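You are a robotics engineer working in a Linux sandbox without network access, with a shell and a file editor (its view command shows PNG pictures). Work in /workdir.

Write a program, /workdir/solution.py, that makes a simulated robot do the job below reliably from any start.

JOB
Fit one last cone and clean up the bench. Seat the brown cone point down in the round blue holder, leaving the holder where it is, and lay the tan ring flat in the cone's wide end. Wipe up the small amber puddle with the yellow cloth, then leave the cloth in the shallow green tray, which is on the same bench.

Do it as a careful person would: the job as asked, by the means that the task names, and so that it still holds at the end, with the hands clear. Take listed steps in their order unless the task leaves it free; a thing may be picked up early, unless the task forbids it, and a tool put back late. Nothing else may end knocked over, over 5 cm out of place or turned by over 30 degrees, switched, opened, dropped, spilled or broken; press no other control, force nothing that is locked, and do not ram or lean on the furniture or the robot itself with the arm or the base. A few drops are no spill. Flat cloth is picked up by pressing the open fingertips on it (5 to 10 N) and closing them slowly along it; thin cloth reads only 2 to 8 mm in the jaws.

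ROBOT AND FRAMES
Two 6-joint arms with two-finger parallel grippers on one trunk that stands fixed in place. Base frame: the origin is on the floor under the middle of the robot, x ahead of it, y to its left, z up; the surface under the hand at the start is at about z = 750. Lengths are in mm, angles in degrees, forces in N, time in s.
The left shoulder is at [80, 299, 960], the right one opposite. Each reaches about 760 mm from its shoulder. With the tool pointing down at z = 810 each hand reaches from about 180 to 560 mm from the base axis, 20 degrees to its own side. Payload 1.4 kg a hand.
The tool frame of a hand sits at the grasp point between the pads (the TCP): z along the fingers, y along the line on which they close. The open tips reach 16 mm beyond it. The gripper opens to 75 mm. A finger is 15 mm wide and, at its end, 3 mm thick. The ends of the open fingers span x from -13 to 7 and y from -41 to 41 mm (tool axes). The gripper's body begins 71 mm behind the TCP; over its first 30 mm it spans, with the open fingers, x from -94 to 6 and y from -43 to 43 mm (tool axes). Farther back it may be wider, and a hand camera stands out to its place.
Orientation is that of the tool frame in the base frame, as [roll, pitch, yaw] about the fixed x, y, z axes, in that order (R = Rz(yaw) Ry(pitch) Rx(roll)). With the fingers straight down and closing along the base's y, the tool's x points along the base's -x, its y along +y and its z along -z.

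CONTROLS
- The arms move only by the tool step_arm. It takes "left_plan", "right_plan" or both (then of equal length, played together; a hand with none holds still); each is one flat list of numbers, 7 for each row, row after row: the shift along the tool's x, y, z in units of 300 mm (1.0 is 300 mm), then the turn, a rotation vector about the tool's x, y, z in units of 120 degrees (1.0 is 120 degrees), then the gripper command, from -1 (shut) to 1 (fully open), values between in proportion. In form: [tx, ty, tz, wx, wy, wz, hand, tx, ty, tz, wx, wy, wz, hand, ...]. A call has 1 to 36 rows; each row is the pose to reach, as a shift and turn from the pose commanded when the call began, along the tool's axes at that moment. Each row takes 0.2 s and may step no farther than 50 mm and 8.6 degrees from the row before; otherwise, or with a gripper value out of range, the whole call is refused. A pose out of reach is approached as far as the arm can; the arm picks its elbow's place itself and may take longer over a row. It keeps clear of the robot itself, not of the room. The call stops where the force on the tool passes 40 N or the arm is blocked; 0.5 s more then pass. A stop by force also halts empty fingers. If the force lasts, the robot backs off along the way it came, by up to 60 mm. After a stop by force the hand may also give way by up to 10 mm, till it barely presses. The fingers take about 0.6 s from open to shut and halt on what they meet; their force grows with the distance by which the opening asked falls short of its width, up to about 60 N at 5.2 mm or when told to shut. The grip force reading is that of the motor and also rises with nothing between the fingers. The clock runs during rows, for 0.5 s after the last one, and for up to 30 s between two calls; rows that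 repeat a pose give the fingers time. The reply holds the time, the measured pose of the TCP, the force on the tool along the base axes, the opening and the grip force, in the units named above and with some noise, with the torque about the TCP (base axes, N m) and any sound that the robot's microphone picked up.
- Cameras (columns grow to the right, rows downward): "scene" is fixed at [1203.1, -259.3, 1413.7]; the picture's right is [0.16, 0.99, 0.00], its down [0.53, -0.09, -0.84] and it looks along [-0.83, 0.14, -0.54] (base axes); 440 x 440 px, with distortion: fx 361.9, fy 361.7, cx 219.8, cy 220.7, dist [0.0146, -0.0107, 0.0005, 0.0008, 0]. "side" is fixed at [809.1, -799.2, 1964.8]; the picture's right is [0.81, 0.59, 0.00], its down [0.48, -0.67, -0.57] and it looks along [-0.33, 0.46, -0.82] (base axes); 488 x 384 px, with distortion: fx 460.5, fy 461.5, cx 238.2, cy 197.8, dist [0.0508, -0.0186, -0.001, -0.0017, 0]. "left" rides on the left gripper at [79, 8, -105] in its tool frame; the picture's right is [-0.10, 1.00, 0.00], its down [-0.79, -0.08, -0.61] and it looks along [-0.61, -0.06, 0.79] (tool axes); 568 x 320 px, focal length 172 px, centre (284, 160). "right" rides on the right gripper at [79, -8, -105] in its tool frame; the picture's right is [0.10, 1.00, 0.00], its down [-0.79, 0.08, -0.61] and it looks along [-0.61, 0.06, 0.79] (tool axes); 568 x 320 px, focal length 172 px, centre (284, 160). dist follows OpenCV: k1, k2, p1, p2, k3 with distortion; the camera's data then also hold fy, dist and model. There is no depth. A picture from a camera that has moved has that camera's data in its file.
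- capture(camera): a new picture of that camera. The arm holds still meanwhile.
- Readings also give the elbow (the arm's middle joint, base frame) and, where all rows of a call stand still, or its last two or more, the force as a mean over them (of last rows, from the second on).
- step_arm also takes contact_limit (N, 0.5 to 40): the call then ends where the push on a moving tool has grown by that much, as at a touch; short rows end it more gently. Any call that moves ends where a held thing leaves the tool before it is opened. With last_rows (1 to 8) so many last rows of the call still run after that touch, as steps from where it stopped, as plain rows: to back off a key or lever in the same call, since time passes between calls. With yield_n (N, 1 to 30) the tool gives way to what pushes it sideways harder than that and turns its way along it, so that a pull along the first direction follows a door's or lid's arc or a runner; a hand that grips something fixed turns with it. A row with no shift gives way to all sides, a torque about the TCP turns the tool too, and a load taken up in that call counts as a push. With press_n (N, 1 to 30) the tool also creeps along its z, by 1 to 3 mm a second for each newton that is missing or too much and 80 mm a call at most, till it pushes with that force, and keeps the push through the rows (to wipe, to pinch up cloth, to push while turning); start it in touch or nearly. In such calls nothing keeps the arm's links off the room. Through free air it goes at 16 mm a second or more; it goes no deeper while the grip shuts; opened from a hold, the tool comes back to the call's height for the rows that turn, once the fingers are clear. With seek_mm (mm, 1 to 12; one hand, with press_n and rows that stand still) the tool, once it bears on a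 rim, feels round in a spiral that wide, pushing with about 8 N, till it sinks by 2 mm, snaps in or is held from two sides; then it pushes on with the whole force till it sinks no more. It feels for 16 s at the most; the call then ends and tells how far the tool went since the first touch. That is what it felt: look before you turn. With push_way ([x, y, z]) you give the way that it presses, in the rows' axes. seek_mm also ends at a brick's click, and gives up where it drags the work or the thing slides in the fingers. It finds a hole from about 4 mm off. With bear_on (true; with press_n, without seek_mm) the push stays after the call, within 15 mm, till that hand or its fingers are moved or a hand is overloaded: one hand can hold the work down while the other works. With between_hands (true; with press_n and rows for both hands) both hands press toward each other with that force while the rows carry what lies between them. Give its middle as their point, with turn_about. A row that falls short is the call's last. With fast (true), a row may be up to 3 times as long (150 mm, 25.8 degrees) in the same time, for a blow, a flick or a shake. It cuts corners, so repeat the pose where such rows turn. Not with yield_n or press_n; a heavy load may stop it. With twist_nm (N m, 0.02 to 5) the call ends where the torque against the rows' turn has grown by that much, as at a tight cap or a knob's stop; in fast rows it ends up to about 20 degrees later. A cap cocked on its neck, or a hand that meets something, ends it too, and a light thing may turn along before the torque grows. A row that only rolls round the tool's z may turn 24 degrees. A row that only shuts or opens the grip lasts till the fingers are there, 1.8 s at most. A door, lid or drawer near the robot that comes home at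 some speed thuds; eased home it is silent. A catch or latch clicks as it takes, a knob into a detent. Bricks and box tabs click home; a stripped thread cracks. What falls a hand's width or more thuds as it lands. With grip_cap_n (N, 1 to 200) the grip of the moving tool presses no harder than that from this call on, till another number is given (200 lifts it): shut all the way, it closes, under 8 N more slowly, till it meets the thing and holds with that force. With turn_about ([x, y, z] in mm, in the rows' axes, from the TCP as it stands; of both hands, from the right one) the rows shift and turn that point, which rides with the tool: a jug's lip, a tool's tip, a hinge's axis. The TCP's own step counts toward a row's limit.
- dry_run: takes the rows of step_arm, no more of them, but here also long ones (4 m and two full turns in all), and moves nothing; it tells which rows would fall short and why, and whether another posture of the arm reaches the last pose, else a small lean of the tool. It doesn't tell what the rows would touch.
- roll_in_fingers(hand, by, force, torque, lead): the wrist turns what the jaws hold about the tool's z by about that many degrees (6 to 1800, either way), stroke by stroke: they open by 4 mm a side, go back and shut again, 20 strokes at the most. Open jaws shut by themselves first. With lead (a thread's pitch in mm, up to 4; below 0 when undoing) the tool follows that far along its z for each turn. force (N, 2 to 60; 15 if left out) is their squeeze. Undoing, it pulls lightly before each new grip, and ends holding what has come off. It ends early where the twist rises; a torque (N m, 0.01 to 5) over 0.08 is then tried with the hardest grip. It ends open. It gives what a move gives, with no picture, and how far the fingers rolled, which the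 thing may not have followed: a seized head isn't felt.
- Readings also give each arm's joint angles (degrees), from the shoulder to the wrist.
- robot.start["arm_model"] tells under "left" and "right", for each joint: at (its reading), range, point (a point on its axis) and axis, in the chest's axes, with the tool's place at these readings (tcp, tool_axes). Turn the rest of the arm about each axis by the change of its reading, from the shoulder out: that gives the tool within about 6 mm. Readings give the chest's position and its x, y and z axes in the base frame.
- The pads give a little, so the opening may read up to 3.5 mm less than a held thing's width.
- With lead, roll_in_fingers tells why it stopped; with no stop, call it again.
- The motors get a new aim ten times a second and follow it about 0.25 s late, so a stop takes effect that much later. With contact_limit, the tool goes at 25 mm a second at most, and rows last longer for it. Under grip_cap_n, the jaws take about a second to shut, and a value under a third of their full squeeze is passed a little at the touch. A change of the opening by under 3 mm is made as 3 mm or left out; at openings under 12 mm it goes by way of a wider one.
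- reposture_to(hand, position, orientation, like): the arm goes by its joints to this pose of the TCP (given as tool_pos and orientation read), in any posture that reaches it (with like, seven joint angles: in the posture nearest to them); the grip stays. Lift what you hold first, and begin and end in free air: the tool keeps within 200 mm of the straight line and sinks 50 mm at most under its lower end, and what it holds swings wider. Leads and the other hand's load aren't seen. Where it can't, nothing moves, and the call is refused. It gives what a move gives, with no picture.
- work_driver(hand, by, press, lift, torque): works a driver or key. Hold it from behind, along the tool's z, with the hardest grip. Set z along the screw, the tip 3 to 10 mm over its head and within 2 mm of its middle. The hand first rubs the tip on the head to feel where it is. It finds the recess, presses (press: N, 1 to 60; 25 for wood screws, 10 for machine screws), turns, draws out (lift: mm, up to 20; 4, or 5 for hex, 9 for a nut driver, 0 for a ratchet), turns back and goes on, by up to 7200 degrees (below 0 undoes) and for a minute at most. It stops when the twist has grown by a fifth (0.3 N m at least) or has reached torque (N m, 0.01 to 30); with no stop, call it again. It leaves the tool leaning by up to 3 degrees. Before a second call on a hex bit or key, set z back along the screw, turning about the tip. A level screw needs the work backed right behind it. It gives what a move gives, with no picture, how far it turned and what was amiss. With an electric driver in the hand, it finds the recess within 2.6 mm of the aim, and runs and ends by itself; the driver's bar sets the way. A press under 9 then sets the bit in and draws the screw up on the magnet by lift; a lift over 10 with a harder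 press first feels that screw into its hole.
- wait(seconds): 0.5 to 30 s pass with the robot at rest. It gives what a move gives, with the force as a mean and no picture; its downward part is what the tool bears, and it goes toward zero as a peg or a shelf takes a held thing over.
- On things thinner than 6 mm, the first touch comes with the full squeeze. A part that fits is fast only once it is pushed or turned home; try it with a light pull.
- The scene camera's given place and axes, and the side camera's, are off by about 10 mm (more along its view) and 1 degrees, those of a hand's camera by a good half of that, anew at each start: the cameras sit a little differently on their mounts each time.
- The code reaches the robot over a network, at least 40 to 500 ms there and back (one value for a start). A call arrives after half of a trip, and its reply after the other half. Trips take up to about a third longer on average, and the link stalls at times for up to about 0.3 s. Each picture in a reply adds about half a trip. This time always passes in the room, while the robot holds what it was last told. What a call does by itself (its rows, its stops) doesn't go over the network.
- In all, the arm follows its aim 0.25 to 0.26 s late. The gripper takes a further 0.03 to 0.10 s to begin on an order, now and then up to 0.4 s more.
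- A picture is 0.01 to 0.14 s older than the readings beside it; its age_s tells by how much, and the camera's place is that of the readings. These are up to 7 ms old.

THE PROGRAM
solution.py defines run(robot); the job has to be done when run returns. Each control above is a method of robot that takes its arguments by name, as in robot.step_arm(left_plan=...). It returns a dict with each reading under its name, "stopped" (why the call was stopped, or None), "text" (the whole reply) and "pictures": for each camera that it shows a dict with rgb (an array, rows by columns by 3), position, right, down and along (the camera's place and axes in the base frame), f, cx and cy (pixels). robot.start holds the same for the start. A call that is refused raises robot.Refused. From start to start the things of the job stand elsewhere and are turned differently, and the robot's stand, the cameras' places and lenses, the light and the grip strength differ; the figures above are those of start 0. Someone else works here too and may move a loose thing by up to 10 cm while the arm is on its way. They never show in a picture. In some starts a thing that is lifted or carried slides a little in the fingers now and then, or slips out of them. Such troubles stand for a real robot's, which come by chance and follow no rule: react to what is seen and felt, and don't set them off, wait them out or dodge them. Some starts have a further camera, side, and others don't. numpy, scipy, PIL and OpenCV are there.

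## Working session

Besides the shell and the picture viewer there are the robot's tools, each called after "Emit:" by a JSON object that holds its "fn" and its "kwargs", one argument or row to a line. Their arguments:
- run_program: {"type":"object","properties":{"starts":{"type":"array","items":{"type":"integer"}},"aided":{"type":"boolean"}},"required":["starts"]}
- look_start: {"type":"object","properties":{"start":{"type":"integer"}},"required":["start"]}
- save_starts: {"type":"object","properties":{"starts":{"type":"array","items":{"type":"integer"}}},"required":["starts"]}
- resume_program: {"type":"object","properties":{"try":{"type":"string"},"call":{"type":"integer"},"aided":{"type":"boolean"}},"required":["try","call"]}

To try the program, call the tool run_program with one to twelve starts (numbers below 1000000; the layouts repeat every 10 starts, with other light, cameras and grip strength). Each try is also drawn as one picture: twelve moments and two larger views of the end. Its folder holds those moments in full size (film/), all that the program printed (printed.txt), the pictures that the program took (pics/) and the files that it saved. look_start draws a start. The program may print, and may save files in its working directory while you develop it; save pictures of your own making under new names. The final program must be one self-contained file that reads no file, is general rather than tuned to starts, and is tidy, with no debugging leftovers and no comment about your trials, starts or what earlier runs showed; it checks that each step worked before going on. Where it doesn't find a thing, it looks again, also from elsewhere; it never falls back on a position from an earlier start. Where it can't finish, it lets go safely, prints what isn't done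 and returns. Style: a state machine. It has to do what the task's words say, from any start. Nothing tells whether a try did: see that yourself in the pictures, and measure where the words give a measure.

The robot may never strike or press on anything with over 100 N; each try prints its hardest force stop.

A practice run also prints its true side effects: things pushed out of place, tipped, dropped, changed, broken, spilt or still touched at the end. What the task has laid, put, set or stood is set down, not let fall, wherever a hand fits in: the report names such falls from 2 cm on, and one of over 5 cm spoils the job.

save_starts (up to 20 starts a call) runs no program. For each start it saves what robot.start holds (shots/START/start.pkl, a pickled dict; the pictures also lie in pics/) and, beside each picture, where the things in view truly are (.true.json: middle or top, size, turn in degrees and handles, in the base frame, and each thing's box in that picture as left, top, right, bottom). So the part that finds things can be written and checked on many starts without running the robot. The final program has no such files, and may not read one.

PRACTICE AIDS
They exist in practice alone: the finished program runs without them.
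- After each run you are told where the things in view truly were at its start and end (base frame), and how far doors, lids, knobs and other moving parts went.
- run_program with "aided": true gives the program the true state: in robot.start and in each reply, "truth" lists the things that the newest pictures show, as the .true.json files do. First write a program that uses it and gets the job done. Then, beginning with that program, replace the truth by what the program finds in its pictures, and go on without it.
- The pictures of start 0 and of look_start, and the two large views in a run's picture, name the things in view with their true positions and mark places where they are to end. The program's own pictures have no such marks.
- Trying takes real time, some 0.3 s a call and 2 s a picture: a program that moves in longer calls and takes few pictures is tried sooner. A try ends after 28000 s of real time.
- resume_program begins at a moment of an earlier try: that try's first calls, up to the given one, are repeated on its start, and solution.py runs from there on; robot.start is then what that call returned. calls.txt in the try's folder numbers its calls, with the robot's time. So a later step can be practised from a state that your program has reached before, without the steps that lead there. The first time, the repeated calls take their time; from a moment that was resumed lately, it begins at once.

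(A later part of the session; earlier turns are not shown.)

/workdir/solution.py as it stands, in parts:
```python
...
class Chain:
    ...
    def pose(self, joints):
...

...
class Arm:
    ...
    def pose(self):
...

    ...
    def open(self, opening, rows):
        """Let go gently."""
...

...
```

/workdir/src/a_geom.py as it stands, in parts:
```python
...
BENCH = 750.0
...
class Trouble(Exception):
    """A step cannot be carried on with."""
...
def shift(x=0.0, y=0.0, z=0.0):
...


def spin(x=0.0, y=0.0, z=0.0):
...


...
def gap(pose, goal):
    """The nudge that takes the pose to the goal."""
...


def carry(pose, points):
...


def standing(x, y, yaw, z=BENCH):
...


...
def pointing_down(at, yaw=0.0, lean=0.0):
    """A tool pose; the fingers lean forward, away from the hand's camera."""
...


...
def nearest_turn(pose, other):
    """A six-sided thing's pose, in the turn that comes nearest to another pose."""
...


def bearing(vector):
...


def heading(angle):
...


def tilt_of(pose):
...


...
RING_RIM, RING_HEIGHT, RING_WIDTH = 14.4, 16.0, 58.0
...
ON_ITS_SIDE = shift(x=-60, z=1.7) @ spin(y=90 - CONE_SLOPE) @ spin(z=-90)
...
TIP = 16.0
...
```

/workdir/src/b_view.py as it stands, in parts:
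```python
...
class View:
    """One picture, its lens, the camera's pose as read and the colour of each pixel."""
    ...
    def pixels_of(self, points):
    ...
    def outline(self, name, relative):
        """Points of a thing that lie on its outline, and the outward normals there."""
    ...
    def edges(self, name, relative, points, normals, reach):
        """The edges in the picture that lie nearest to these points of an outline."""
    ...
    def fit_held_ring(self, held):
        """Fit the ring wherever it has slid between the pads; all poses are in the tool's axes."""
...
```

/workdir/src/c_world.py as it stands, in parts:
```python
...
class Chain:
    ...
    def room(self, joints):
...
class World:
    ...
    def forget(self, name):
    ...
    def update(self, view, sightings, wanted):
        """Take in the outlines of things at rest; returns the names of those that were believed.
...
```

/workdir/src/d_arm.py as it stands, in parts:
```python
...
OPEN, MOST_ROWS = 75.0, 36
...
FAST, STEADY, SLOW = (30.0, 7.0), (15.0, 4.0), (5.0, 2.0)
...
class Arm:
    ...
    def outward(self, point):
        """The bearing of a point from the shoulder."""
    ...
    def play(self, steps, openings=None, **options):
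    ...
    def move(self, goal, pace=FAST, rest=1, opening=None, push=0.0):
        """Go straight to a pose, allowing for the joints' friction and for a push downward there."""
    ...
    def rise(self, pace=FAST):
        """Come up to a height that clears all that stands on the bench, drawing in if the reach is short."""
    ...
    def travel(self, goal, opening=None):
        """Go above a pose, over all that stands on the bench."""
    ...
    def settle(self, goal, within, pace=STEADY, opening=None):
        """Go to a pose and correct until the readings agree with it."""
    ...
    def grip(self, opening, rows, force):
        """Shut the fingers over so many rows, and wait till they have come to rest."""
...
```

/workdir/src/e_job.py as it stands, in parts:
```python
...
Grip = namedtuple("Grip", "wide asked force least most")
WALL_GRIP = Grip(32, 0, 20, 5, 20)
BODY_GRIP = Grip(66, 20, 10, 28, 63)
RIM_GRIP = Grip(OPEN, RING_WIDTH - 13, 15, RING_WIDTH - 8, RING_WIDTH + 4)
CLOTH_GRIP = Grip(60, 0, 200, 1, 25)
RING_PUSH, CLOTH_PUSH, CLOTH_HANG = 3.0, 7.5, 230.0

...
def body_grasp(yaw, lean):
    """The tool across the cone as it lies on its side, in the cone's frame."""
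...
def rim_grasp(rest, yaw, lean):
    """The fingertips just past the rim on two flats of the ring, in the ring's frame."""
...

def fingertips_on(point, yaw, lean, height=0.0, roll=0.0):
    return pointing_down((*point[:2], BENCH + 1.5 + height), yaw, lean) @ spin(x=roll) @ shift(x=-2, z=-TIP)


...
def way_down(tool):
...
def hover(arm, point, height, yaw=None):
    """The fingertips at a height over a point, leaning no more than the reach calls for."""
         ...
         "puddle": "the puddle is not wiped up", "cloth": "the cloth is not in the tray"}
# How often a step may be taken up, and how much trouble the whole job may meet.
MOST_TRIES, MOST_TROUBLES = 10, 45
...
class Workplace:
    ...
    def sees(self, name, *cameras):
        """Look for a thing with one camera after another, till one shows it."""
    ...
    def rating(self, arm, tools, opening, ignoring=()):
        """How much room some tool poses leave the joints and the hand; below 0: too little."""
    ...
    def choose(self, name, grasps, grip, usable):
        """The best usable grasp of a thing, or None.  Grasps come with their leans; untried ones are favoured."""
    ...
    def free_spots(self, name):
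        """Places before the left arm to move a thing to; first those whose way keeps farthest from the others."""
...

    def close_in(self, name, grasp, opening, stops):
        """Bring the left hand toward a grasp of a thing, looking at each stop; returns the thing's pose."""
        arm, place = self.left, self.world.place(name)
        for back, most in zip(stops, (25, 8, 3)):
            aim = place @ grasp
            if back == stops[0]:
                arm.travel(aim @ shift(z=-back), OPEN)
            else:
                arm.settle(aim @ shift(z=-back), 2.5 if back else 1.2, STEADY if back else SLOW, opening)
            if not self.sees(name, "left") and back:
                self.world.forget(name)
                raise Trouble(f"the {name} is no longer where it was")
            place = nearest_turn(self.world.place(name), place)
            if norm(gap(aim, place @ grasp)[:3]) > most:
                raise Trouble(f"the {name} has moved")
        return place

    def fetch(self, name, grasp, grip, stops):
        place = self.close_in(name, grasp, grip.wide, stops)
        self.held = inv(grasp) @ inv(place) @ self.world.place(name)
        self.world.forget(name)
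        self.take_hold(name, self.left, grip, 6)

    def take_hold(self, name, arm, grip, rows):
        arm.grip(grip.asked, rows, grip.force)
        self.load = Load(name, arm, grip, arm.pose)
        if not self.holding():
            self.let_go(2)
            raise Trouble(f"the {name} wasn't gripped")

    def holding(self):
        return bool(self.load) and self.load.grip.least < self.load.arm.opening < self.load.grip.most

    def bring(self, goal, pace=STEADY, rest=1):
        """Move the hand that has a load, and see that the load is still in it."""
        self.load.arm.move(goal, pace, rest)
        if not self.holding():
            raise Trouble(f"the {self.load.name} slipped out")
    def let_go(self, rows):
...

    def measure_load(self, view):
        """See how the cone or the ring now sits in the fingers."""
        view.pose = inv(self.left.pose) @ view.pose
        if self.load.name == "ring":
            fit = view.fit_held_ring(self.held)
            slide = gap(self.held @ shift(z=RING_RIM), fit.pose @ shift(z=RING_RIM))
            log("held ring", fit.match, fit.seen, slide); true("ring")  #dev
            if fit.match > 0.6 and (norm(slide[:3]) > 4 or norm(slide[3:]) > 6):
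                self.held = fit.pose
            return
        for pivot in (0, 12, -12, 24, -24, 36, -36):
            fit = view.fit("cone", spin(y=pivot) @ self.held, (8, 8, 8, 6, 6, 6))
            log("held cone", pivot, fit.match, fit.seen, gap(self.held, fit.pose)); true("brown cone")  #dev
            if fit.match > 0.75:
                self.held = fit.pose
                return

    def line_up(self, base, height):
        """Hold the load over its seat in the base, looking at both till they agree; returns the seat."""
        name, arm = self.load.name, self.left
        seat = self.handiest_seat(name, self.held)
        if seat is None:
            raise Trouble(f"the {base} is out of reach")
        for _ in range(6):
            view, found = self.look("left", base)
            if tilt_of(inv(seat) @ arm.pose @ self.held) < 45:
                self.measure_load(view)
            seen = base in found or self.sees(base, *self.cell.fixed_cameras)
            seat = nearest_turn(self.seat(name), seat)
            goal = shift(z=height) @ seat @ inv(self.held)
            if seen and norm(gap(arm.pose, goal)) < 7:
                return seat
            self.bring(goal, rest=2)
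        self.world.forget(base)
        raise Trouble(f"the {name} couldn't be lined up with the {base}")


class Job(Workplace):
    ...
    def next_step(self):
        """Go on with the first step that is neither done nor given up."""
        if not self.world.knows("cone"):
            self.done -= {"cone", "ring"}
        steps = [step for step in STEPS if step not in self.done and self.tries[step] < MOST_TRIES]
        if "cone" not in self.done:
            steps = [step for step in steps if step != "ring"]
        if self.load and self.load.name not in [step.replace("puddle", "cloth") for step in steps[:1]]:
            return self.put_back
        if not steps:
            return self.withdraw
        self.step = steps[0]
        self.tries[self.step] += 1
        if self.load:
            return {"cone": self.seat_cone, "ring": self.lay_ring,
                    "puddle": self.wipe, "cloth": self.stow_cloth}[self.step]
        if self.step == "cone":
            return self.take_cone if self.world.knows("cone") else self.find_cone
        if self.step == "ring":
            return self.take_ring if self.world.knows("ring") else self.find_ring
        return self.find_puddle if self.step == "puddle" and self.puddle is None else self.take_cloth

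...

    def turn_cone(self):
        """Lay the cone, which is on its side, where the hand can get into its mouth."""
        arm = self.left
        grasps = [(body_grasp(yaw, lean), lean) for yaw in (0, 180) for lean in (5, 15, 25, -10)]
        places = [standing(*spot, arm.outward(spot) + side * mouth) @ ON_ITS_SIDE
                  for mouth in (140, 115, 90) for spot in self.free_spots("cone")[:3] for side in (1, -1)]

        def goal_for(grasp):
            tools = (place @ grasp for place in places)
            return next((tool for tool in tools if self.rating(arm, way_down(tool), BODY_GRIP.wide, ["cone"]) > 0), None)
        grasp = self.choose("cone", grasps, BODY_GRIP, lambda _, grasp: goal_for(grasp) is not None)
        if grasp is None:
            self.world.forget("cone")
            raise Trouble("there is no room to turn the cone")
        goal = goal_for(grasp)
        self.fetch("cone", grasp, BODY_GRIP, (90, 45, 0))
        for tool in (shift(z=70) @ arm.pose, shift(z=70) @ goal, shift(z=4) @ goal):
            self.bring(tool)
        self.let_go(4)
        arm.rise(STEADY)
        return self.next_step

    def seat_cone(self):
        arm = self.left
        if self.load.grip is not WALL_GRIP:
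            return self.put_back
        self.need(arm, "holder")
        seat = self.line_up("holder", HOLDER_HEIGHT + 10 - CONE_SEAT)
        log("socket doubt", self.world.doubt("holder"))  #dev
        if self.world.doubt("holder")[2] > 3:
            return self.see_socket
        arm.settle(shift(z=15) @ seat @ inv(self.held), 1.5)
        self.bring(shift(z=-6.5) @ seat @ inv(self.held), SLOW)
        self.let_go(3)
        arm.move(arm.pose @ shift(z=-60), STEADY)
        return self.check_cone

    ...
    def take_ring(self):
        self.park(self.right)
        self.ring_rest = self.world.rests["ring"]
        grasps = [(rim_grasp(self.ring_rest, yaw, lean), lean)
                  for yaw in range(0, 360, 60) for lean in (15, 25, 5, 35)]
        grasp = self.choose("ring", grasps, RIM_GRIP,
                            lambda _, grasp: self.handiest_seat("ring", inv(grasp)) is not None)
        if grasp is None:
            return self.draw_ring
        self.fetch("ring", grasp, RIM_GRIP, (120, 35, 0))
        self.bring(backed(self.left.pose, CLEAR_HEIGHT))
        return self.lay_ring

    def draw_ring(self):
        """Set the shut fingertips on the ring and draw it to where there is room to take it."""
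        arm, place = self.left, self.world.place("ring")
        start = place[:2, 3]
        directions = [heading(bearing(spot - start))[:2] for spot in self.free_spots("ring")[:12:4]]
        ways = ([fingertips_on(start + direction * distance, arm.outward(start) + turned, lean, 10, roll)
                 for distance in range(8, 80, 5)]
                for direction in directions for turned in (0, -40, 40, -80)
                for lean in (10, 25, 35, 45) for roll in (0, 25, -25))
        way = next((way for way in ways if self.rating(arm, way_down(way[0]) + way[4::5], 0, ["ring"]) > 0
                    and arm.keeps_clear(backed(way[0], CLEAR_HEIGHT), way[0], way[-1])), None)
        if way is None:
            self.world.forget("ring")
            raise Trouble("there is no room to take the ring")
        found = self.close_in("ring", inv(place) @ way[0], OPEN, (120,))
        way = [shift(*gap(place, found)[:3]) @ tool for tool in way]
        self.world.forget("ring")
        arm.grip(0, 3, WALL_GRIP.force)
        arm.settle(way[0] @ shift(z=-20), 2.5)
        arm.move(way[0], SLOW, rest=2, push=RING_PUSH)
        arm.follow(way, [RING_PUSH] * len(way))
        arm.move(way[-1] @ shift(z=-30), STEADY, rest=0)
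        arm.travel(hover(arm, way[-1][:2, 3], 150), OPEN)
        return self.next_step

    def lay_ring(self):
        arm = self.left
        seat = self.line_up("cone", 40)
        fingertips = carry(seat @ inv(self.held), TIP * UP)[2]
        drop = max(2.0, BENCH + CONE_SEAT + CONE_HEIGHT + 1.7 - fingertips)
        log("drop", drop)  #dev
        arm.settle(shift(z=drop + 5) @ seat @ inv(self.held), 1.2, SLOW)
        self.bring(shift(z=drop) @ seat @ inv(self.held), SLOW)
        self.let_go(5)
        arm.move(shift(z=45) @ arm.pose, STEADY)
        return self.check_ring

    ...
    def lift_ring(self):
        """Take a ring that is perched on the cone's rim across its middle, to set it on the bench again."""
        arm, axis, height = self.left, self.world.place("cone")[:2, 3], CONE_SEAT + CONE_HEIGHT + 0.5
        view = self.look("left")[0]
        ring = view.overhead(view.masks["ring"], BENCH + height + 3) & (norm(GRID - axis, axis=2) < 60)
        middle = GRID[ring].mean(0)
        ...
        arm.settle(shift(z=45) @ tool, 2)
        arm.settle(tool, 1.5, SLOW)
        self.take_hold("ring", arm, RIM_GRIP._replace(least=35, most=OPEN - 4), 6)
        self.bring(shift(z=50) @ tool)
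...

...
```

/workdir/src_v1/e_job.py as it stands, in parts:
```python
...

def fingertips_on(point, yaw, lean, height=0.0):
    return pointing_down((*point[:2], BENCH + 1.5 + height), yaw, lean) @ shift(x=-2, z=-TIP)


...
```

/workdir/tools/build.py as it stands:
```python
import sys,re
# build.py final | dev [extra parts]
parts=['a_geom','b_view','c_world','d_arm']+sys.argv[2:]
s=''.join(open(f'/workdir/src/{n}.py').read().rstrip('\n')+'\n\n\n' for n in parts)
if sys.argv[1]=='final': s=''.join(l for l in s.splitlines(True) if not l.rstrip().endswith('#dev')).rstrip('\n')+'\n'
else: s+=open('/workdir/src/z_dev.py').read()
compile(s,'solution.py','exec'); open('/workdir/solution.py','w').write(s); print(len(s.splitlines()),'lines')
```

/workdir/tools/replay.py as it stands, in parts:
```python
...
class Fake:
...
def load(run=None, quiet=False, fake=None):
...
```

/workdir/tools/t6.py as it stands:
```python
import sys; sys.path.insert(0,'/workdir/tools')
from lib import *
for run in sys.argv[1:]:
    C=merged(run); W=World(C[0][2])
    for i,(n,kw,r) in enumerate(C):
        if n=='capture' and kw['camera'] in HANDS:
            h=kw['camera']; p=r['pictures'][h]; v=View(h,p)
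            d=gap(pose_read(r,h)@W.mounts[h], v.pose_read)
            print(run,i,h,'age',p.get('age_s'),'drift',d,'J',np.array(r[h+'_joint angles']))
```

```bash
cd /workdir; awk -F'[][ ]' '$2>=27 && $2<=54' runs/022_start9007/log.txt | cut -c1-220; grep -h "drop " runs/017*/log.txt | cut -c1-40 | tr '\n' ' '
```

```text
[27 41] survey left holder:0.96/0.57[445.3 186.8 30.3]
[27 41] in holder 0.98 0.87 [-1.0 1.2 -1.1 1.1 0.9 0.7]
[27 41] seated 0.98 0.87 [-1.0 1.2 -1.1 1.1 0.9 0.7]
[27 41]    TRUE (brown cone (450 190 804) -150 1 (754 854) ) (cone holder (450 190 776) -90 0 (750 802) )
[27 41] STATE next_step
[27 41] STATE take_ring
[27 41] FAULT 9 ring
[27 41] displaced ring [40.6 18.7 -5.5]
[27 41] choose ring ((-8.09 23.89 35) (-10.14 97.04 5) (-12.85 37.67 35))
[29 43] move left [290.9 310.7 900.0] off [1.1 -1.3 0.8 0.2 -0.2 -0.1] F [1.4 0.7 1.3] w 74.9 el 144.5
[30 43] survey left holder:0.90/0.70[446.0 187.7 30.1] cone:0.98/0.62[446.1 188.0 30.7] ring*:0.71/0.82NO
[30 43] TROUBLE the ring is no longer where it was
[30 43]    TRUE (brown cone (450 190 804) -150 1 (754 854) ) (tan ring (355 244 758) 157 0 (750 766) ) (yellow wiping cloth (608 -50 751) None None None 752) (cone holder (450 190 776) -90 0 (750 802) )
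[30 43] STATE recover
[30 43] STATE next_step
[30 43] STATE find_ring
[31 43] anew left ring 1 0.88 0.88
[31 43] anew left ring -1 0.75 0.62
[31 43] survey left holder:0.90/0.70[446.2 188.2 30.1] cone:0.96/0.60[446.1 188.6 30.7] ring:0.88/0.85[351.0 242.4 155.9]
[31 43] STATE take_ring
[31 43] choose ring ((3.04 13.11 35) (-2.09 13.04 25) (-3.44 47.6 15))
[33 46] move left [263.7 281.4 900.0] off [0.0 1.2 1.0 -0.6 -0.1 0.2] F [0.8 0.9 1.4] w 74.9 el 150.6
[34 46] survey left holder:0.91/0.71[446.4 188.0 30.1] cone:0.97/0.59[446.3 188.3 30.7] ring:0.88/0.84[351.0 242.2 155.9]
[35 49] move left [327.1 252.9 801.0] off [-4.8 0.0 -4.2 -0.2 1.1 -0.1] F [-3.0 0.7 0.1] w 74.9 el 155.8
[36 50] move left [327.1 252.9 801.0] off [2.2 -0.0 1.1 0.2 -0.4 0.2] F [0.1 0.9 -2.0] w 74.9 el 155.3
[37 50] survey left holder:0.86/0.81[446.1 187.8 30.2] cone:0.98/0.64[445.9 188.2 30.8] ring:0.92/0.84[351.1 241.5 155.8]
[38 53] move left [345.5 244.1 772.3] off [-0.8 0.7 -0.1 0.2 0.2 -0.1] F [-2.0 1.4 2.5] w 74.9 el 153.4
[39 53] survey left holder:0.85/0.87[446.0 187.7 30.2] cone:1.00/0.42[445.7 188.2 30.8] ring:0.93/0.57[351.2 241.3 155.4]
[41 57] grip left 45 56.8 -> 56.8 15.1 F [-2.6 0.4 0.8]
[42 60] move left [283.5 272.2 900.0] off [-0.6 -0.2 -0.3 0.0 -0.3 0.1] F [0.4 -1.7 -2.8] w 56.8 el 149
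[42 60] STATE lay_ring
[43 60] survey left holder:0.90/0.55[446.2 187.9 30.2] cone:0.92/0.72[445.9 188.5 30.9]
[43 60] held ring 0.74 0.66 [-0.4 0.0 4.6 0.9 -20.0 0.8]
[43 60]    TRUE (tan ring (292 271 879) 155 2 (870 888) )
[44 63] move left [441.7 190.5 905.7] off [-0.2 -1.0 -0.6 -0.1 0.0 -0.2] F [-4.1 1.6 -1.8] w 56.8 el 90
[45 63] survey left holder:0.99/0.60[446.0 188.0 30.2] cone:0.97/0.81[446.0 188.3 30.8]
[45 63] held ring 0.9 0.78 [2.4 0.4 2.5 0.3 14.2 -0.7]
[45 63]    TRUE (tan ring (445 193 885) 152 18 (866 903) )
[46 65] move left [439.5 191.0 907.5] off [-0.3 0.6 -0.8 0.3 0.6 0.1] F [1.5 -0.9 -0.4] w 56.8 el 108.2
[47 65] survey left holder:0.98/0.66[446.2 187.9 30.2] cone:0.97/0.81[446.2 188.3 30.9]
[47 65] held ring 0.85 0.75 [0.9 -0.8 -1.3 -0.9 1.4 -0.0]
[47 65]    TRUE (tan ring (446 191 886) 151 5 (874 897) )
[47 65] drop 2
[48 68] move left [439.7 191.0 874.5] off [0.6 0.3 2.4 -0.1 -0.5 0.0] F [-0.4 -0.3 1.6] w 56.8 el 113.6
[49 69] move left [439.7 191.0 874.5] off [-0.1 0.3 -0.9 -0.0 0.0 -0.0] F [-2.7 0.5 -0.3] w 56.8 el 113.6
[50 70] move left [439.7 191.0 869.5] off [0.3 -0.6 0.7 -0.1 -0.2 -0.1] F [0.2 -0.5 2.0] w 56.8 el 114
[52 74] move left [442.0 190.6 916.1] off [-0.8 0.3 -3.7 0.1 0.7 0.1] F [0.6 -0.8 -2.8] w 74.9 el 107.2
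[52 74] STATE check_ring
[53 75] move left [444.9 188.3 917.6] off [-1.0 -0.1 2.9 -0.5 -0.2 -0.2] F [-5.2 1.6 -0.9] w 74.9 el 82.4
[54 75] survey left holder:0.99/0.74[446.0 188.1 30.2] cone:0.96/0.56[445.7 188.2 30.8]
[54 75] laid 0.98 0.95 79 [-0.9 0.4 0.8 -1.3 -0.2 -0.4]
[54 75]    TRUE (brown cone (450 190 804) -150 1 (753 855) ) (tan ring (450 189 846) 150 1 (837 854) ) (cone holder (450 190 776) -90 0 (750 802) )
[54 75] STATE next_step
[54 75] STATE take_cloth
[39 70] drop 9.22 [45 69] drop 2 [36 54] drop 9.22 [32 62] drop 9.22 [37 61] drop 9.22 [32 57] drop 5.91 [41 78] drop 6.4 [43 65] drop 5.71 [36 55] drop 9.22 
```

```bash
cd /workdir; for d in runs/01[789]_* runs/02[012]_*; do grep -q "held ring" $d/log.txt || continue; echo "${d#runs/} $(grep 'choose ring' $d/log.txt | head -1| sed 's/.*((//; s/).*//' | awk '{print "lean",$3}') $(grep -A1 'held ring' $d/log.txt | head -8 | sed -E 's/^\[[0-9 ]+\] +//; s/held ring //; s/TRUE \(tan ring \([0-9 -]+\) -?[0-9]+ ([0-9]+).*/T\1;/; s/^--$//' | tr '\n' ' ') $(grep -h 'drop ' $d/log.txt | head -1 | sed 's/.*drop/drop/')"; done | cut -c1-230
```

```text
017_start120 lean 15 0.91 0.78 [-1.2 -0.5 -0.3 -0.8 -1.7 -0.1] T0;  0.93 0.8 [-0.8 0.2 0.5 -0.8 -2.1 0.0] T1;  drop 9.22
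017_start121 lean 35 0.65 0.81 [1.8 -0.0 2.7 -0.2 -20.6 0.2] T3;  0.85 0.78 [0.2 0.6 4.4 -0.5 13.6 0.6] T17;  0.86 0.71 [1.3 -1.3 -1.8 -0.2 1.1 -0.2] T5;  drop 2
017_start122 lean 15 0.88 0.69 [0.8 -0.7 -1.6 0.3 -0.6 0.6] T1;  0.88 0.76 [-1.2 1.1 2.5 0.7 -3.0 0.3] T0;  drop 9.22
017_start123 lean 15 0.92 0.87 [-3.1 -0.4 -1.3 0.2 -1.4 -0.3] T1;  0.96 0.85 [-3.1 0.3 0.2 0.4 -2.3 -0.3] T1;  drop 9.22
017_start125 lean 15 0.91 0.78 [-3.1 -0.8 -1.9 -0.8 -1.5 0.1] T0;  0.86 0.82 [-3.2 1.6 0.0 -0.5 -2.5 -0.2] T1;  drop 9.22
017_start126 lean 15 0.92 0.86 [-2.3 -0.4 1.2 0.4 -3.5 -0.2] T1;  0.91 0.78 [-2.8 1.2 3.9 0.4 -5.4 -0.1] T3;  drop 5.91
017_start127 lean 35 0.69 0.71 [-1.1 -0.1 -0.9 1.8 -14.6 0.7] T1;  0.87 0.82 [1.0 0.6 3.7 -0.5 10.2 0.0] T14;  0.89 0.8 [1.3 -1.0 -2.1 -0.3 1.3 0.5] T5;  drop 6.4
017_start128 lean 15 0.89 0.75 [0.5 -0.6 3.6 0.4 -8.9 0.3] T7;  0.9 0.87 [-0.1 1.6 0.1 0.6 -0.3 0.0] T1;  drop 5.71
017_start129 lean 15 0.91 0.71 [-1.1 -0.9 1.5 -0.7 -1.6 -0.2] T0;  0.96 0.79 [-1.1 0.2 2.7 -0.6 -2.3 -0.1] T1;  drop 9.22
019_start15005 lean 15 0.9 0.7 [-0.2 0.0 2.6 -0.5 -5.5 0.3] T4;  
019_start4004 lean 35 0.58 0.56 [1.2 -0.1 -0.9 0.1 -1.4 -0.7] T1;  0.78 0.69 [2.3 0.2 -2.8 0.0 -1.2 -0.6] T0;  drop 8.95
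019_start4008 lean 15 0.91 0.85 [-0.2 -0.2 -1.5 0.1 -1.2 -0.2] T1;  0.9 0.81 [-0.8 1.5 1.3 0.1 -3.0 0.5] T1;  drop 9.22
019_start5003 lean 15 0.92 0.87 [-3.1 0.7 1.6 0.2 -2.1 -0.2] T0;  
020_start10002 lean 15 0.89 0.74 [0.1 -0.4 -1.4 -0.1 -0.4 0.5] T0;  0.8 0.83 [-0.7 0.8 1.1 0.2 -1.8 0.2] T1;  drop 9.22
020_start10005 lean 15 0.91 0.72 [-0.5 -0.4 -0.6 -1.0 -1.0 0.9] T0;  0.72 0.85 [-1.0 0.4 0.9 -1.2 -1.9 0.7] T1;  drop 9.22
020_start10019 lean 15 0.91 0.77 [-3.2 -1.1 -1.8 -0.5 -1.6 -0.3] T0;  0.9 0.79 [-5.6 -0.0 3.1 -0.6 -3.9 -0.3] T0;  0.94 0.8 [1.1 -0.3 -1.9 0.2 1.2 -0.1] T4;  drop 7.3
020_start11002 lean 15 0.88 0.73 [-1.0 -0.4 -1.6 -0.3 -1.1 0.3] T1;  0.9 0.84 [-2.3 0.9 1.2 0.1 -3.0 -0.0] T1;  drop 5.98
020_start11003 lean 15 0.89 0.86 [0.1 -0.4 4.5 0.5 -4.2 -0.4] T4;  0.9 0.77 [-0.9 1.0 1.7 0.3 -1.0 0.2] T2;  drop 2
020_start11015 lean 15 0.9 0.72 [0.3 -0.1 0.4 -0.3 -1.7 1.4] T0;  0.72 0.79 [0.5 1.4 1.1 0.1 -2.2 1.3] T1;  drop 6.19
020_start11029 lean 15 0.9 0.75 [-1.7 -0.8 0.6 -0.3 -2.2 0.2] T0;  0.92 0.77 [-1.5 0.6 1.4 -0.1 -3.0 0.1] T0;  drop 6.13
021_start14002 lean 15 0.89 0.73 [-0.5 -0.5 -1.3 0.3 -1.1 0.2] T1;  0.9 0.78 [-1.3 0.4 1.2 0.4 -2.6 -0.3] T1;  
021_start14003 lean 15 0.93 0.87 [-1.6 -0.5 0.0 0.2 -1.1 -0.2] T0;  0.94 0.8 [-1.5 0.6 1.3 0.3 -1.7 -0.1] T1;  
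021_start14015 lean 15 0.9 0.7 [2.0 -0.2 -1.4 -0.7 -0.5 -0.4] T0;  0.79 0.78 [2.3 0.9 0.2 -0.6 -1.3 -0.2] T1;  
021_start14027 lean 35 0.71 0.69 [-0.4 0.4 2.2 -0.4 -12.7 -0.2] T0;  0.67 0.76 [4.5 0.7 -4.9 0.0 8.8 -0.4] T10;  0.78 0.73 [-0.4 -0.6 1.8 -0.2 0.2 -0.2] T2;  drop 8.88
021_start15005 lean 15 0.9 0.67 [2.7 -0.2 1.3 -0.5 -3.3 0.0] T2;  
021_start15006 lean 15 0.93 0.89 [-2.4 0.2 0.3 -0.2 -0.9 -0.5] T0;  
021_start16006 lean 15 0.36 0.76 [-2.4 -1.6 9.1 2.2 -0.3 0.0] T50;  0.93 0.75 [0.7 0.4 3.1 -0.0 -6.5 -0.1] T5;  0.95 0.83 [0.3 -0.0 -0.6 0.3 0.8 -0.3] T2;  drop 6.09
022_start14002 lean 15 0.89 0.7 [1.9 -0.5 -1.0 0.3 -0.6 -0.1] T1;  0.91 0.74 [1.8 0.7 0.8 0.3 -1.7 -0.5] T1;  0.9 0.78 [-1.9 -0.3 2.1 0.8 -1.6 0.2] T1;  drop 9.22
022_start14015 lean 15 0.9 0.68 [3.2 -0.5 0.7 -0.5 -1.2 -0.3] T0;  0.79 0.72 [3.5 0.8 2.0 -0.1 -1.8 -0.2] T1;  0.85 0.68 [-0.6 0.1 1.0 0.5 -2.1 0.1] T0;  drop 9.22
022_start15005 lean 15 0.89 0.7 [1.9 -0.2 0.3 -0.9 -1.1 0.3] T1;  0.91 0.85 [-2.3 0.7 -1.0 0.8 -1.6 0.3] T0;  0.76 0.76 [-3.4 1.2 3.1 0.6 -4.0 0.7] T1;  drop 6.91
022_start15006 lean 15 0.93 0.88 [-0.2 -0.0 0.6 0.1 -0.7 -0.4] T0;  
022_start9007 lean 35 0.74 0.66 [-0.4 0.0 4.6 0.9 -20.0 0.8] T2;  0.9 0.78 [2.4 0.4 2.5 0.3 14.2 -0.7] T18;  0.85 0.75 [0.9 -0.8 -1.3 -0.9 1.4 -0.0] T5;  drop 2
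```

```bash
cd /workdir; cat tools/replay.py; cat /tmp/t6.py | head -30; ls /tmp/*.py
```

```text
"""Replay a recorded try against the (possibly changed) sources; commands are ignored, replies are as recorded."""
import pickle, sys, cv2, numpy as np
class Done(Exception): pass
class Fake:
    class Refused(Exception): pass
    def __init__(s, run, upto=10**9):
        s.C = pickle.load(open(f'/workdir/runs/{run}/calls.pkl','rb')); s.k = 0; s.upto = upto
        for n,kw,r in s.C:
            for p in (r.get('pictures') or {}).values(): p['rgb'] = cv2.imdecode(p['rgb'],1)
        s.start = s.C[0][2]
    def __getattr__(s, name):
        def f(**kw):
            s.k += 1
            if s.k >= len(s.C) or s.k > s.upto: raise Done('end')
            n, kw0, r = s.C[s.k]
            if n != name or kw.get('camera') != kw0.get('camera'): raise Done(f'diverged at {s.k}: {name} {kw.get("camera")} vs {n} {kw0.get("camera")}')
            return r
        return f
def load(run=None, quiet=False, fake=None):
    if run: src = open(f'/workdir/runs/{run}/solution.py').read().split('import pickle, traceback')[0]
    else: src = ''.join(open(f'/workdir/src/{n}.py').read()+'\n\n' for n in ('a_geom','b_view','c_world','d_arm','e_job'))
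    G = {}
    exec(compile(src,'sol','exec'), G)
    dev = open('/workdir/src/z_dev.py').read(); a = dev.index('def _fmt'); b = dev.index('def log')
    exec(dev[a:b], G)
    G['log'] = (lambda *a: None) if quiet else (lambda *a: print(f'[{fake.k if fake else ""}]', *[G['_fmt'](x) for x in a]))
    G['true'] = lambda *a: None
    np.set_printoptions(precision=2, suppress=True, linewidth=220)
    return G
import sys; sys.path.insert(0,'/workdir/tools')
from lib import *
for k,(n,kw,r) in enumerate(calls(sys.argv[1])):
    if k>=int(sys.argv[2]) and r.get('pictures'):
        print(k,list(r['pictures']),[(t['name'][-6:],t['centre'],t.get('yaw'),t.get('tilt')) for t in r['truth'] if t['name'] in sys.argv[3].split(',')])
/tmp/r1.py
/tmp/r2.py
/tmp/r3.py
/tmp/r4.py
/tmp/r5.py
/tmp/r6.py
/tmp/r7.py
/tmp/t1.py
/tmp/t2.py
/tmp/t3.py
/tmp/t4.py
/tmp/t5.py
/tmp/t6.py
/tmp/t7.py
```

```bash
cd /workdir; cat > /tmp/t8.py <<'E'
import sys; sys.path.insert(0,'/workdir/tools')
from replay import *
import copy,io,contextlib
out=[]
for run in sys.argv[1:]:
    F=Fake(run); G=load(run,True,F)
    src=open(f'/workdir/runs/{run}/solution.py').read()
    old=G['View'].fit_held_ring
    def spy(self,held,old=old):
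        r=F.C[F.k][2]; t=[t for t in r['truth'] if t['name']=='tan ring']
        out.append(dict(run=run,k=F.k,pic=r['pictures']['left'],pose=self.pose.copy(),opening=self.opening,held=held.copy(),truth=t[0] if t else None))
        return old(self,held)
    G['View'].fit_held_ring=spy
    try:
        with contextlib.redirect_stdout(io.StringIO()): G['run'](F)
    except Done as e: print(run,e)
    except Exception as e: print(run,'ERR',e)
pickle.dump(out,open('/tmp/held_%s.pkl'%sys.argv[1],'wb')); print(len(out))
E
(python3 /tmp/t8.py 017_start121 017_start120 017_start122 017_start123 017_start125 & python3 /tmp/t8.py 017_start127 017_start126 017_start128 017_start129; wait) 2>&1 | tail
```

```text
017_start127 diverged at 49: capture left vs step_arm None
9
11
```

```bash
cd /workdir; cat > /tmp/t9.py <<'E'
import sys; sys.path.insert(0,'/workdir/tools')
from replay import *
G=load(None,True); globals().update({k:v for k,v in G.items() if not k.startswith('__')})
S=pickle.load(open('/tmp/held_017_start121.pkl','rb'))+pickle.load(open('/tmp/held_017_start127.pkl','rb'))
tiles=[]
for s in S:
    v=View('left',s['pic']); v.pose=s['pose']; v.opening=s['opening']
    fit=v.fit_held_ring(s['held']); sl=gap(s['held']@shift(z=RING_RIM),fit.pose@shift(z=RING_RIM))
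    print(s['run'],s['k'],round(fit.match,2),round(fit.seen,2),sl.round(1),s['truth'].get('tilt'),len(fit.edges.points))
    if s['run'][-3:] in('121','127','128') and len(tiles)<8:
        im=cv2.resize(np.clip(s['pic']['rgb'][70:210,200:370]*1.3,0,255).astype(np.uint8),None,fx=2.5,fy=2.5,interpolation=cv2.INTER_CUBIC)
        for pose,c in ((s['held'],(0,255,0)),(fit.pose,(255,0,0))):
            P=v.pixels_of(carry(pose,v.outline('held ring',inv(v.pose)@pose)[0]))
            for p in P: cv2.circle(im,tuple(np.int32((p-(200,70)+.5)*2.5)),1,c,-1)
        tiles.append(im)
while len(tiles)<9: tiles.append(tiles[0]*0)
cv2.imwrite('/workdir/view/a.png',np.vstack([np.hstack(tiles[k:k+3]) for k in (0,3,6)])[...,::-1])
E
python3 /tmp/t9.py
```

```text
017_start121 40 0.61 0.81 [  0.6   0.4   4.3   1.  -21.8  -2.1] 3 66
017_start121 43 0.89 0.76 [ 2.6  0.4  0.4 -1.2 16.1  0.7] 17 72
017_start121 45 0.89 0.69 [ 0.2 -1.3  0.2 -0.2  0.2  0.1] 5 70
017_start120 37 0.91 0.78 [-1.2 -0.5 -0.3 -0.8 -1.7 -0.1] 0 75
017_start120 39 0.93 0.8 [-0.8  0.2  0.5 -0.8 -2.1  0. ] 1 76
017_start122 33 0.88 0.69 [ 0.8 -0.7 -1.7  0.3 -0.6  0.6] 1 74
017_start122 36 0.88 0.76 [-1.1  1.1  2.4  0.6 -3.   0.5] 0 74
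017_start123 30 0.92 0.87 [-3.1 -0.4 -1.3  0.2 -1.4 -0.3] 1 72
017_start123 32 0.96 0.85 [-3.1  0.3  0.2  0.4 -2.3 -0.3] 1 71
017_start125 35 0.91 0.78 [-3.1 -0.8 -1.8 -0.8 -1.5  0.2] 0 67
017_start125 37 0.86 0.82 [-3.3  1.6  0.  -0.5 -2.5 -0.2] 1 69
017_start127 37 0.77 0.74 [ 2.1  0.4 -3.4 -0.   0.4  0.5] 1 63
017_start127 39 0.9 0.81 [ 1.6  0.5 -0.8  0.1 -2.6 -0.1] 14 66
017_start127 41 0.87 0.8 [-0.  -0.7  3.1  0.3 -4.3  0. ] 5 65
017_start126 30 0.92 0.86 [-2.3 -0.4  1.2  0.4 -3.5 -0.2] 1 71
017_start126 32 0.91 0.78 [-2.8  1.2  3.9  0.4 -5.4 -0.1] 3 70
017_start128 40 0.89 0.75 [ 0.5 -0.6  3.6  0.4 -8.9  0.3] 7 85
017_start128 43 0.9 0.87 [-0.1  1.6  0.1  0.6 -0.3  0. ] 1 84
017_start129 34 0.91 0.71 [-1.1 -0.9  1.6 -0.7 -1.6 -0.2] 0 76
017_start129 36 0.96 0.79 [-1.1  0.2  2.7 -0.6 -2.3 -0.1] 1 75
```

View /workdir/view/a.png

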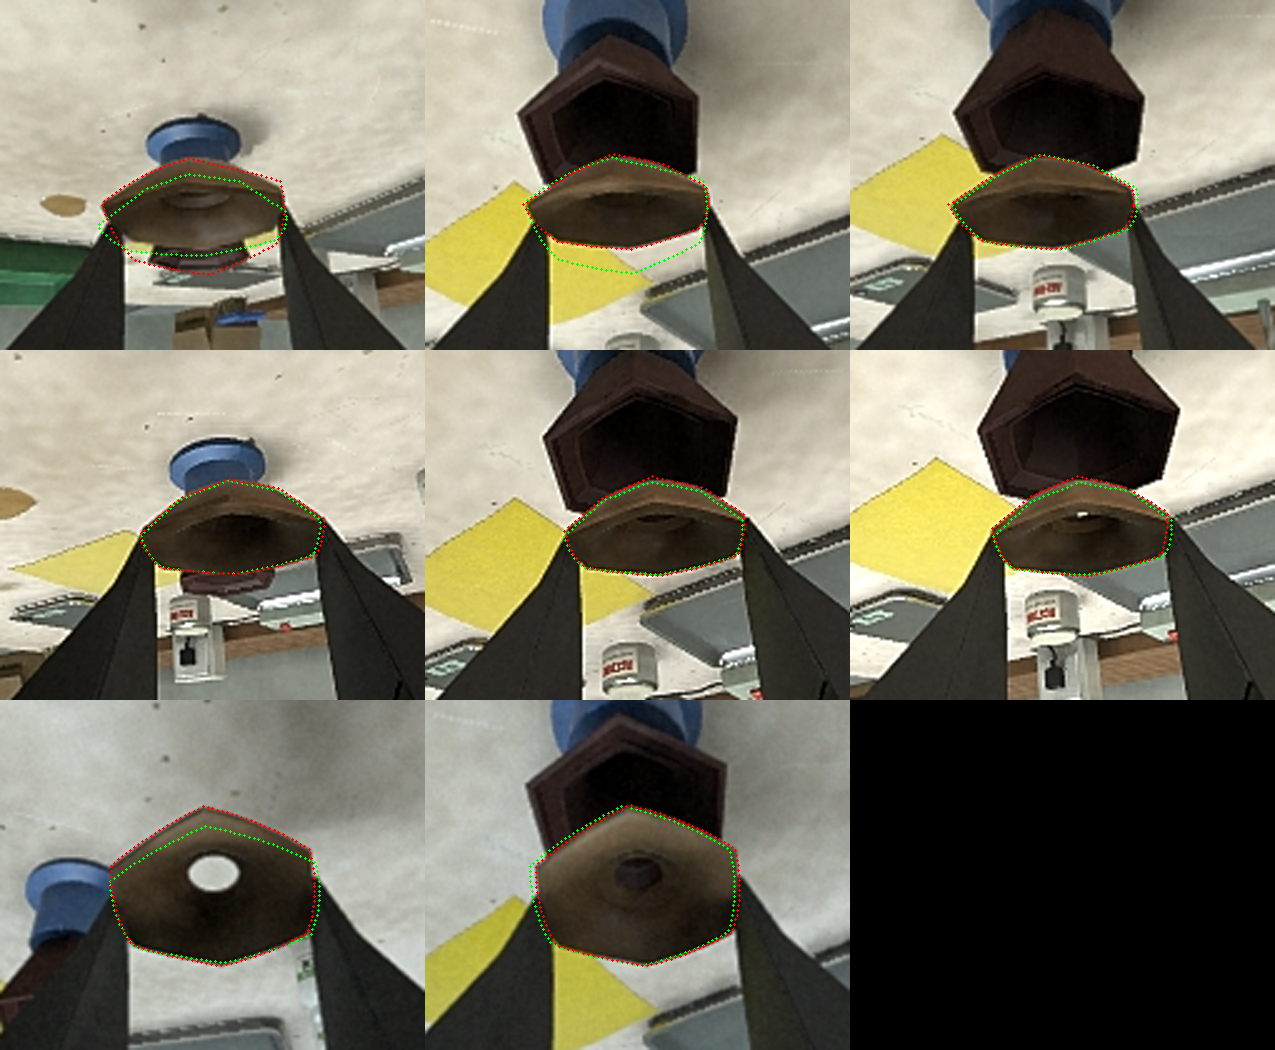

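```bash
cd /workdir; cat > /tmp/e1.py <<'E'
import sys; sys.path.insert(0,'/workdir/tools'); from ed import sub
s=open('/workdir/src/e_job.py').read()
a=s.index('    def draw_ring(self):'); b=s.index('    def lay_ring(self):')
s=s[:a]+'''    def move_ring(self):
        """Take the ring in any way that there is room for, and set it down more in the open."""
        place = self.world.place("ring")
        grasps = [(rim_grasp(self.ring_rest, flat + off, lean), lean)
                  for flat in range(0, 360, 60) for off in (0, -15, 15) for lean in range(-5, 56, 10)]
        places = [shift(*70 * heading(bearing(spot - place[:2, 3]))) @ place for spot in self.free_spots("ring")[:12:4]]
        self.relocate("ring", grasps, LOOSE_GRIP, places, 12)
        self.left.travel(hover(self.left, carry(self.left.pose, (0, 0, 130))[:2], 150))
        return self.next_step

'''+s[b:]
a=s.index('    def turn_cone(self):'); b=s.index('    def seat_cone(self):')
s=s[:a]+'''    def turn_cone(self):
        """Lay the cone, which is on its side, where the hand can get into its mouth."""
        grasps = [(body_grasp(yaw, lean), lean) for yaw in (0, 180) for lean in (5, 15, 25, -10)]
        places = [standing(*spot, self.left.outward(spot) + side * mouth) @ ON_ITS_SIDE
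                  for mouth in (140, 115, 90) for spot in self.free_spots("cone")[:3] for side in (1, -1)]
        self.relocate("cone", grasps, BODY_GRIP, places, 70)
        return self.next_step

'''+s[b:]
open('/workdir/src/e_job.py','w').write(s)
sub('e_job','''        self.relocate("ring", grasps, LOOSE_GRIP, places, 12)
        self.left.travel(hover(self.left, carry(self.left.pose, (0, 0, 130))[:2], 150))
''','''        self.relocate("ring", grasps, LOOSE_GRIP, places, 12)
''')
sub('e_job','return self.draw_ring','return self.move_ring')
sub('e_job','''    def measure_load(self, view):''','''    def relocate(self, name, grasps, grip, places, lift):
        """Take a thing by one of some grasps and lay it in the first of some poses that leaves the hand room."""
        arm = self.left

        def goal_for(grasp):
            tools = (place @ grasp for place in places)
            return next((tool for tool in tools if self.rating(arm, way_down(tool), grip.wide, [name]) > 0), None)
        grasp = self.choose(name, grasps, grip, lambda _, grasp: goal_for(grasp) is not None)
        if grasp is None:
            self.world.forget(name)
            raise Trouble(f"there is no room to move the {name}")
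        goal = goal_for(grasp)
        self.fetch(name, grasp, grip, (100, 45, 0))
        for tool in (shift(z=lift) @ arm.pose, shift(z=lift) @ goal, shift(z=4) @ goal):
            self.bring(tool)
        self.let_go(4)
        arm.rise(STEADY)

    def measure_load(self, view):''')
sub('e_job','''CLOTH_GRIP = Grip(60, 0, 200, 1, 25)
RING_PUSH, CLOTH_PUSH, CLOTH_HANG = 3.0, 7.5, 230.0''','''LOOSE_GRIP = Grip(OPEN, RING_WIDTH - 13, 15, RING_WIDTH - 11, OPEN - 4)
CLOTH_GRIP = Grip(60, 0, 200, 1, 25)
CLOTH_PUSH, CLOTH_HANG = 7.5, 230.0''')
sub('e_job','RIM_GRIP._replace(least=35, most=OPEN - 4)','LOOSE_GRIP')
sub('e_job','''            if tilt_of(inv(seat) @ arm.pose @ self.held) < 45:
                self.measure_load(view)''','''            way = gap(arm.pose @ self.held, seat)
            if norm(way[3:5]) < 45 and (name == "cone" or norm(way[:2]) < 30):
                self.measure_load(view)''')
sub('e_job','''        if self.load.grip is not WALL_GRIP:
            return self.put_back
''','')
sub('e_job','''        if self.load and self.load.name not in [step.replace("puddle", "cloth") for step in steps[:1]]:
            return self.put_back''','''        if self.load and not (steps and self.load.grip is GRIP_FOR[steps[0]]):
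            return self.put_back''')
sub('e_job','''# How often a step''','''GRIP_FOR = {"cone": WALL_GRIP, "ring": RIM_GRIP, "puddle": CLOTH_GRIP, "cloth": CLOTH_GRIP}
# How often a step''')
sub('e_job','''def fingertips_on(point, yaw, lean, height=0.0, roll=0.0):
    return pointing_down((*point[:2], BENCH + 1.5 + height), yaw, lean) @ spin(x=roll) @ shift(x=-2, z=-TIP)''','''def fingertips_on(point, yaw, lean, height=0.0):
    return pointing_down((*point[:2], BENCH + 1.5 + height), yaw, lean) @ shift(x=-2, z=-TIP)''')
s=open('/workdir/src/e_job.py').read()
a=s.index('    def close_in(self'); b=s.index('    def take_hold(self')
s=s[:a]+'''    def fetch(self, name, grasp, grip, stops):
        """Bring the left hand to a grasp of a thing, looking at each stop on the way, and shut it."""
        arm, place = self.left, self.world.place(name)
        for back, most in zip(stops, (25, 8, 3)):
            aim = place @ grasp
            if back == stops[0]:
                arm.travel(aim @ shift(z=-back), OPEN)
            else:
                arm.settle(aim @ shift(z=-back), 2.5 if back else 1.2, STEADY if back else SLOW, grip.wide)
            if not self.sees(name, "left") and back:
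                self.world.forget(name)
                raise Trouble(f"the {name} is no longer where it was")
            place = nearest_turn(self.world.place(name), place)
            if norm(gap(aim, place @ grasp)[:3]) > most:
                raise Trouble(f"the {name} has moved")
        self.held = inv(grasp) @ inv(place) @ self.world.place(name)
        self.world.forget(name)
        self.take_hold(name, arm, grip, 6)

'''+s[b:]
open('/workdir/src/e_job.py','w').write(s)
E
python3 /tmp/e1.py; grep -n "grip " runs/022_start14002/log.txt runs/022_start14015/log.txt | cut -c1-150; grep -n "grip right" runs/022_start{6001,8004}/log.txt | cut -c1-150; awk -F'[][ ]' '$2>=19 && $2<=26' runs/022_start6001/log.txt | cut -c1-200;  awk -F'[][ ]' '$2>=35 && $2<=56' runs/022_start8004/log.txt | grep -v "wipe\|recover\|next_step" | uniq | cut -c1-200 | tail -32
```

```text
runs/022_start14002/log.txt:25:[11 20] grip left 0 11.2 -> 11.2 21.1 F [-2.5 -1.0 1.0]
runs/022_start14002/log.txt:57:[33 53] grip left 45 57.2 -> 57.2 15.1 F [-0.4 -0.2 0.1]
runs/022_start14002/log.txt:90:[53 89] grip left 45 66 -> 66 13.6 F [-0.7 -0.1 1.5]
runs/022_start14002/log.txt:111:[70 118] grip left 45 57.2 -> 57.2 13.2 F [0.2 0.3 0.9]
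runs/022_start14015/log.txt:28:[14 27] grip left 0 11.5 -> 11.5 19.5 F [1.0 -0.7 0.1]
runs/022_start14015/log.txt:60:[36 65] grip left 45 57.1 -> 57.1 16.2 F [0.5 0.5 0.1]
runs/022_start14015/log.txt:93:[55 106] grip left 45 58.8 -> 58.8 10.6 F [-0.4 -0.9 1.9]
runs/022_start14015/log.txt:113:[71 136] grip left 45 57.4 -> 57.4 11.6 F [-2.0 -0.7 0.3]
runs/022_start6001/log.txt:65:[43 88] grip right 0 2.8 -> 2.8 60.1 F [-4.2 -3.9 9.4]
runs/022_start8004/log.txt:32:[15 27] grip right 0 2.1 -> 2.1 50.4 F [-2.0 -1.7 10.8]
runs/022_start8004/log.txt:56:[34 62] grip right 0 3.8 -> 3.8 51 F [-2.9 -2.0 11.4]
runs/022_start8004/log.txt:125:[52 106] grip right 0 7.7 -> 7.7 14.7 F [2.0 2.3 10.6]
[20 44] grip left 0 2.2 -> 2.2 57.5 F [1.2 -1.7 12.0]
[21 49] move left [594.7 62.3 786.6] off [-7.1 4.1 -8.7 1.1 2.6 0.0] F [9.7 -3.9 1.2] w 2.2 el 50.5
[21 49] STATE drag_cloth
[21 49] FAULT 6 drop
[22 51] move left [485.6 67.2 782.7] off [1.7 0.3 -5.1 -0.1 -0.2 0.6] F [4.2 -1.4 1.2] w 2.2 el 82.1
[25 58] move left [383.4 67.9 787.6] off [-6.6 4.0 -5.2 0.9 1.6 -0.1] F [3.8 -2.4 -1.2] w 2.2 el 102.2
[26 59] move left [383.4 67.9 775.6] off [-2.2 0.8 2.9 -0.1 0.4 0.2] F [-3.2 2.0 2.9] w 2.2 el 102.8
[35 66] move right [417.4 -2.5 787.6] off [-0.8 -2.4 -10.6 -0.7 0.2 0.0] F [-0.5 -0.7 -2.1] w 3.5 el 71.1
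[35 66]    TRUE (brown cone (303 138 768) 25 71 (702 834) ) (tan ring (335 227 758) -113 0 (750 766) ) (yellow wiping cloth (412 7 759) None None None 783) (cone holder (450 190 776) -90 0 (750 802) )
[35 66] STATE stow_cloth
[35 66] FAULT 8 drop
[36 72] move right [415.3 -6.0 855.2] off [0.3 -1.9 -0.1 -0.6 -0.3 0.0] F [1.2 1.1 -2.0] w 3.5 el 74.2
[39 79] move right [412.9 -7.9 996.9] off [0.6 -1.5 1.6 -0.1 -1.1 -0.1] F [-1.3 -0.6 -2.1] w 0 el 64.8
[39 79] TROUBLE the cloth slipped out
[39 79]    TRUE (brown cone (303 138 768) 25 71 (702 834) ) (tan ring (335 227 758) -113 0 (750 766) ) (yellow wiping cloth (414 7 764) None None None 784) (cone holder (450 190 776) -90 0 (750 802) )
[39 79] STATE take_cloth
[40 81] move right [400.0 -120.0 980.0] off [-2.1 1.7 0.2 0.2 0.1 0.1] F [-2.3 -1.9 -2.9] w 74.9 el 72.5
[41 81] survey right holder:0.95/0.85[456.3 187.4 90.3] ring:0.86/0.81[340.9 224.9 -113.7]
[42 81] moved? cone [-1.9 -8.0 -2.5] 0.79 0.66
[42 81] survey scene holder:0.96/0.83[456.1 187.1 90.3] tray:0.98/0.99[391.6 -409.9 83.8] cone:0.79/0.66NO ring:0.87/0.84[340.8 224.7 -113.7]
[43 81] moved? cone [9.5 37.6 -17.4] 0.62 0.63
[43 81] survey side holder:0.98/0.88[456.1 187.1 90.5] tray:0.96/0.97[391.5 -409.9 83.8] cone:0.62/0.63NO ring:0.91/0.82[340.8 224.6 -113.7]
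[43 81] cloth 9536 [418.7 6.0]
[43 81]    TRUE (yellow wiping cloth (414 7 764) None None None 784)
[44 81] pinch right [418.0 6.0] 10 0 middle [418.7 6.0]
[45 85] move right [401.5 -8.1 900.0] off [-1.9 -0.8 3.9 0.0 0.1 -0.2] F [-1.7 -2.5 0.4] w 59.8 el 63.1
[46 85] survey right holder:0.92/0.33[456.0 187.3 90.5] ring:0.88/0.83[340.6 224.8 -113.5]
[46 85] cloth now [4.9 -1.4]
[47 88] move right [412.1 1.0 807.0] off [2.0 2.8 0.9 0.1 -0.1 0.0] F [-1.0 -0.9 1.1] w 59.8 el 68.6
[48 88] survey right ring:0.93/0.90[340.6 225.0 -113.4]
[48 88] cloth now [6.3 1.7]
[49 90] move right [417.4 5.5 775.6] off [-0.2 0.3 -2.0 0.2 -0.2 0.1] F [-0.9 -0.2 0.7] w 59.8 el 69.4
[50 93] move right [417.4 5.5 767.6] off [-0.9 0.0 2.8 -0.6 0.2 0.4] F [-4.5 -2.0 9.9] w 59.8 el 68.2
[52 106] grip right 0 7.7 -> 7.7 14.7 F [2.0 2.3 10.6]
[53 110] move right [417.4 5.5 787.6] off [-3.2 0.1 -8.2 0.6 1.3 -0.2] F [5.6 2.8 -1.1] w 7 el 68.5
[53 110] STATE stow_cloth
[54 114] move right [410.6 2.6 996.9] off [-1.4 -0.5 -1.2 0.7 0.3 0.2] F [0.3 -0.7 -3.6] w 7 el 62.7
[55 120] move right [443.2 -414.7 997.3] off [-2.2 -0.5 3.6 0.3 -0.8 -0.3] F [-3.3 1.9 -2.0] w 6.6 el 76.7
[56 120] survey scene holder:0.96/0.83[456.0 187.1 90.4] tray:0.96/0.85[391.4 -409.7 83.8] cone:0.76/0.76NO ring:0.88/0.82[340.6 224.8 -113.2]
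```

```bash
cd /workdir; cat > /tmp/e2.py <<'E'
import sys; sys.path.insert(0,'/workdir/tools'); from ed import sub
sub('f_fault','''self.tries["cone"] = MOST_TRIES; self.step = "puddle"''','''self.tries["ring"] = MOST_TRIES''')
sub('f_fault','''    arm.play([np.zeros(6)] * 5, [grip.asked] * 5)''','''    if job.load.name == "cloth": arm.move(shift(z=45) @ arm.pose, STEADY)
    arm.play([np.zeros(6)] * 5, [grip.asked] * 5)''')
E
python3 /tmp/e2.py; python3 tools/build.py dev e_job f_fault
```

```text
1788 lines
```

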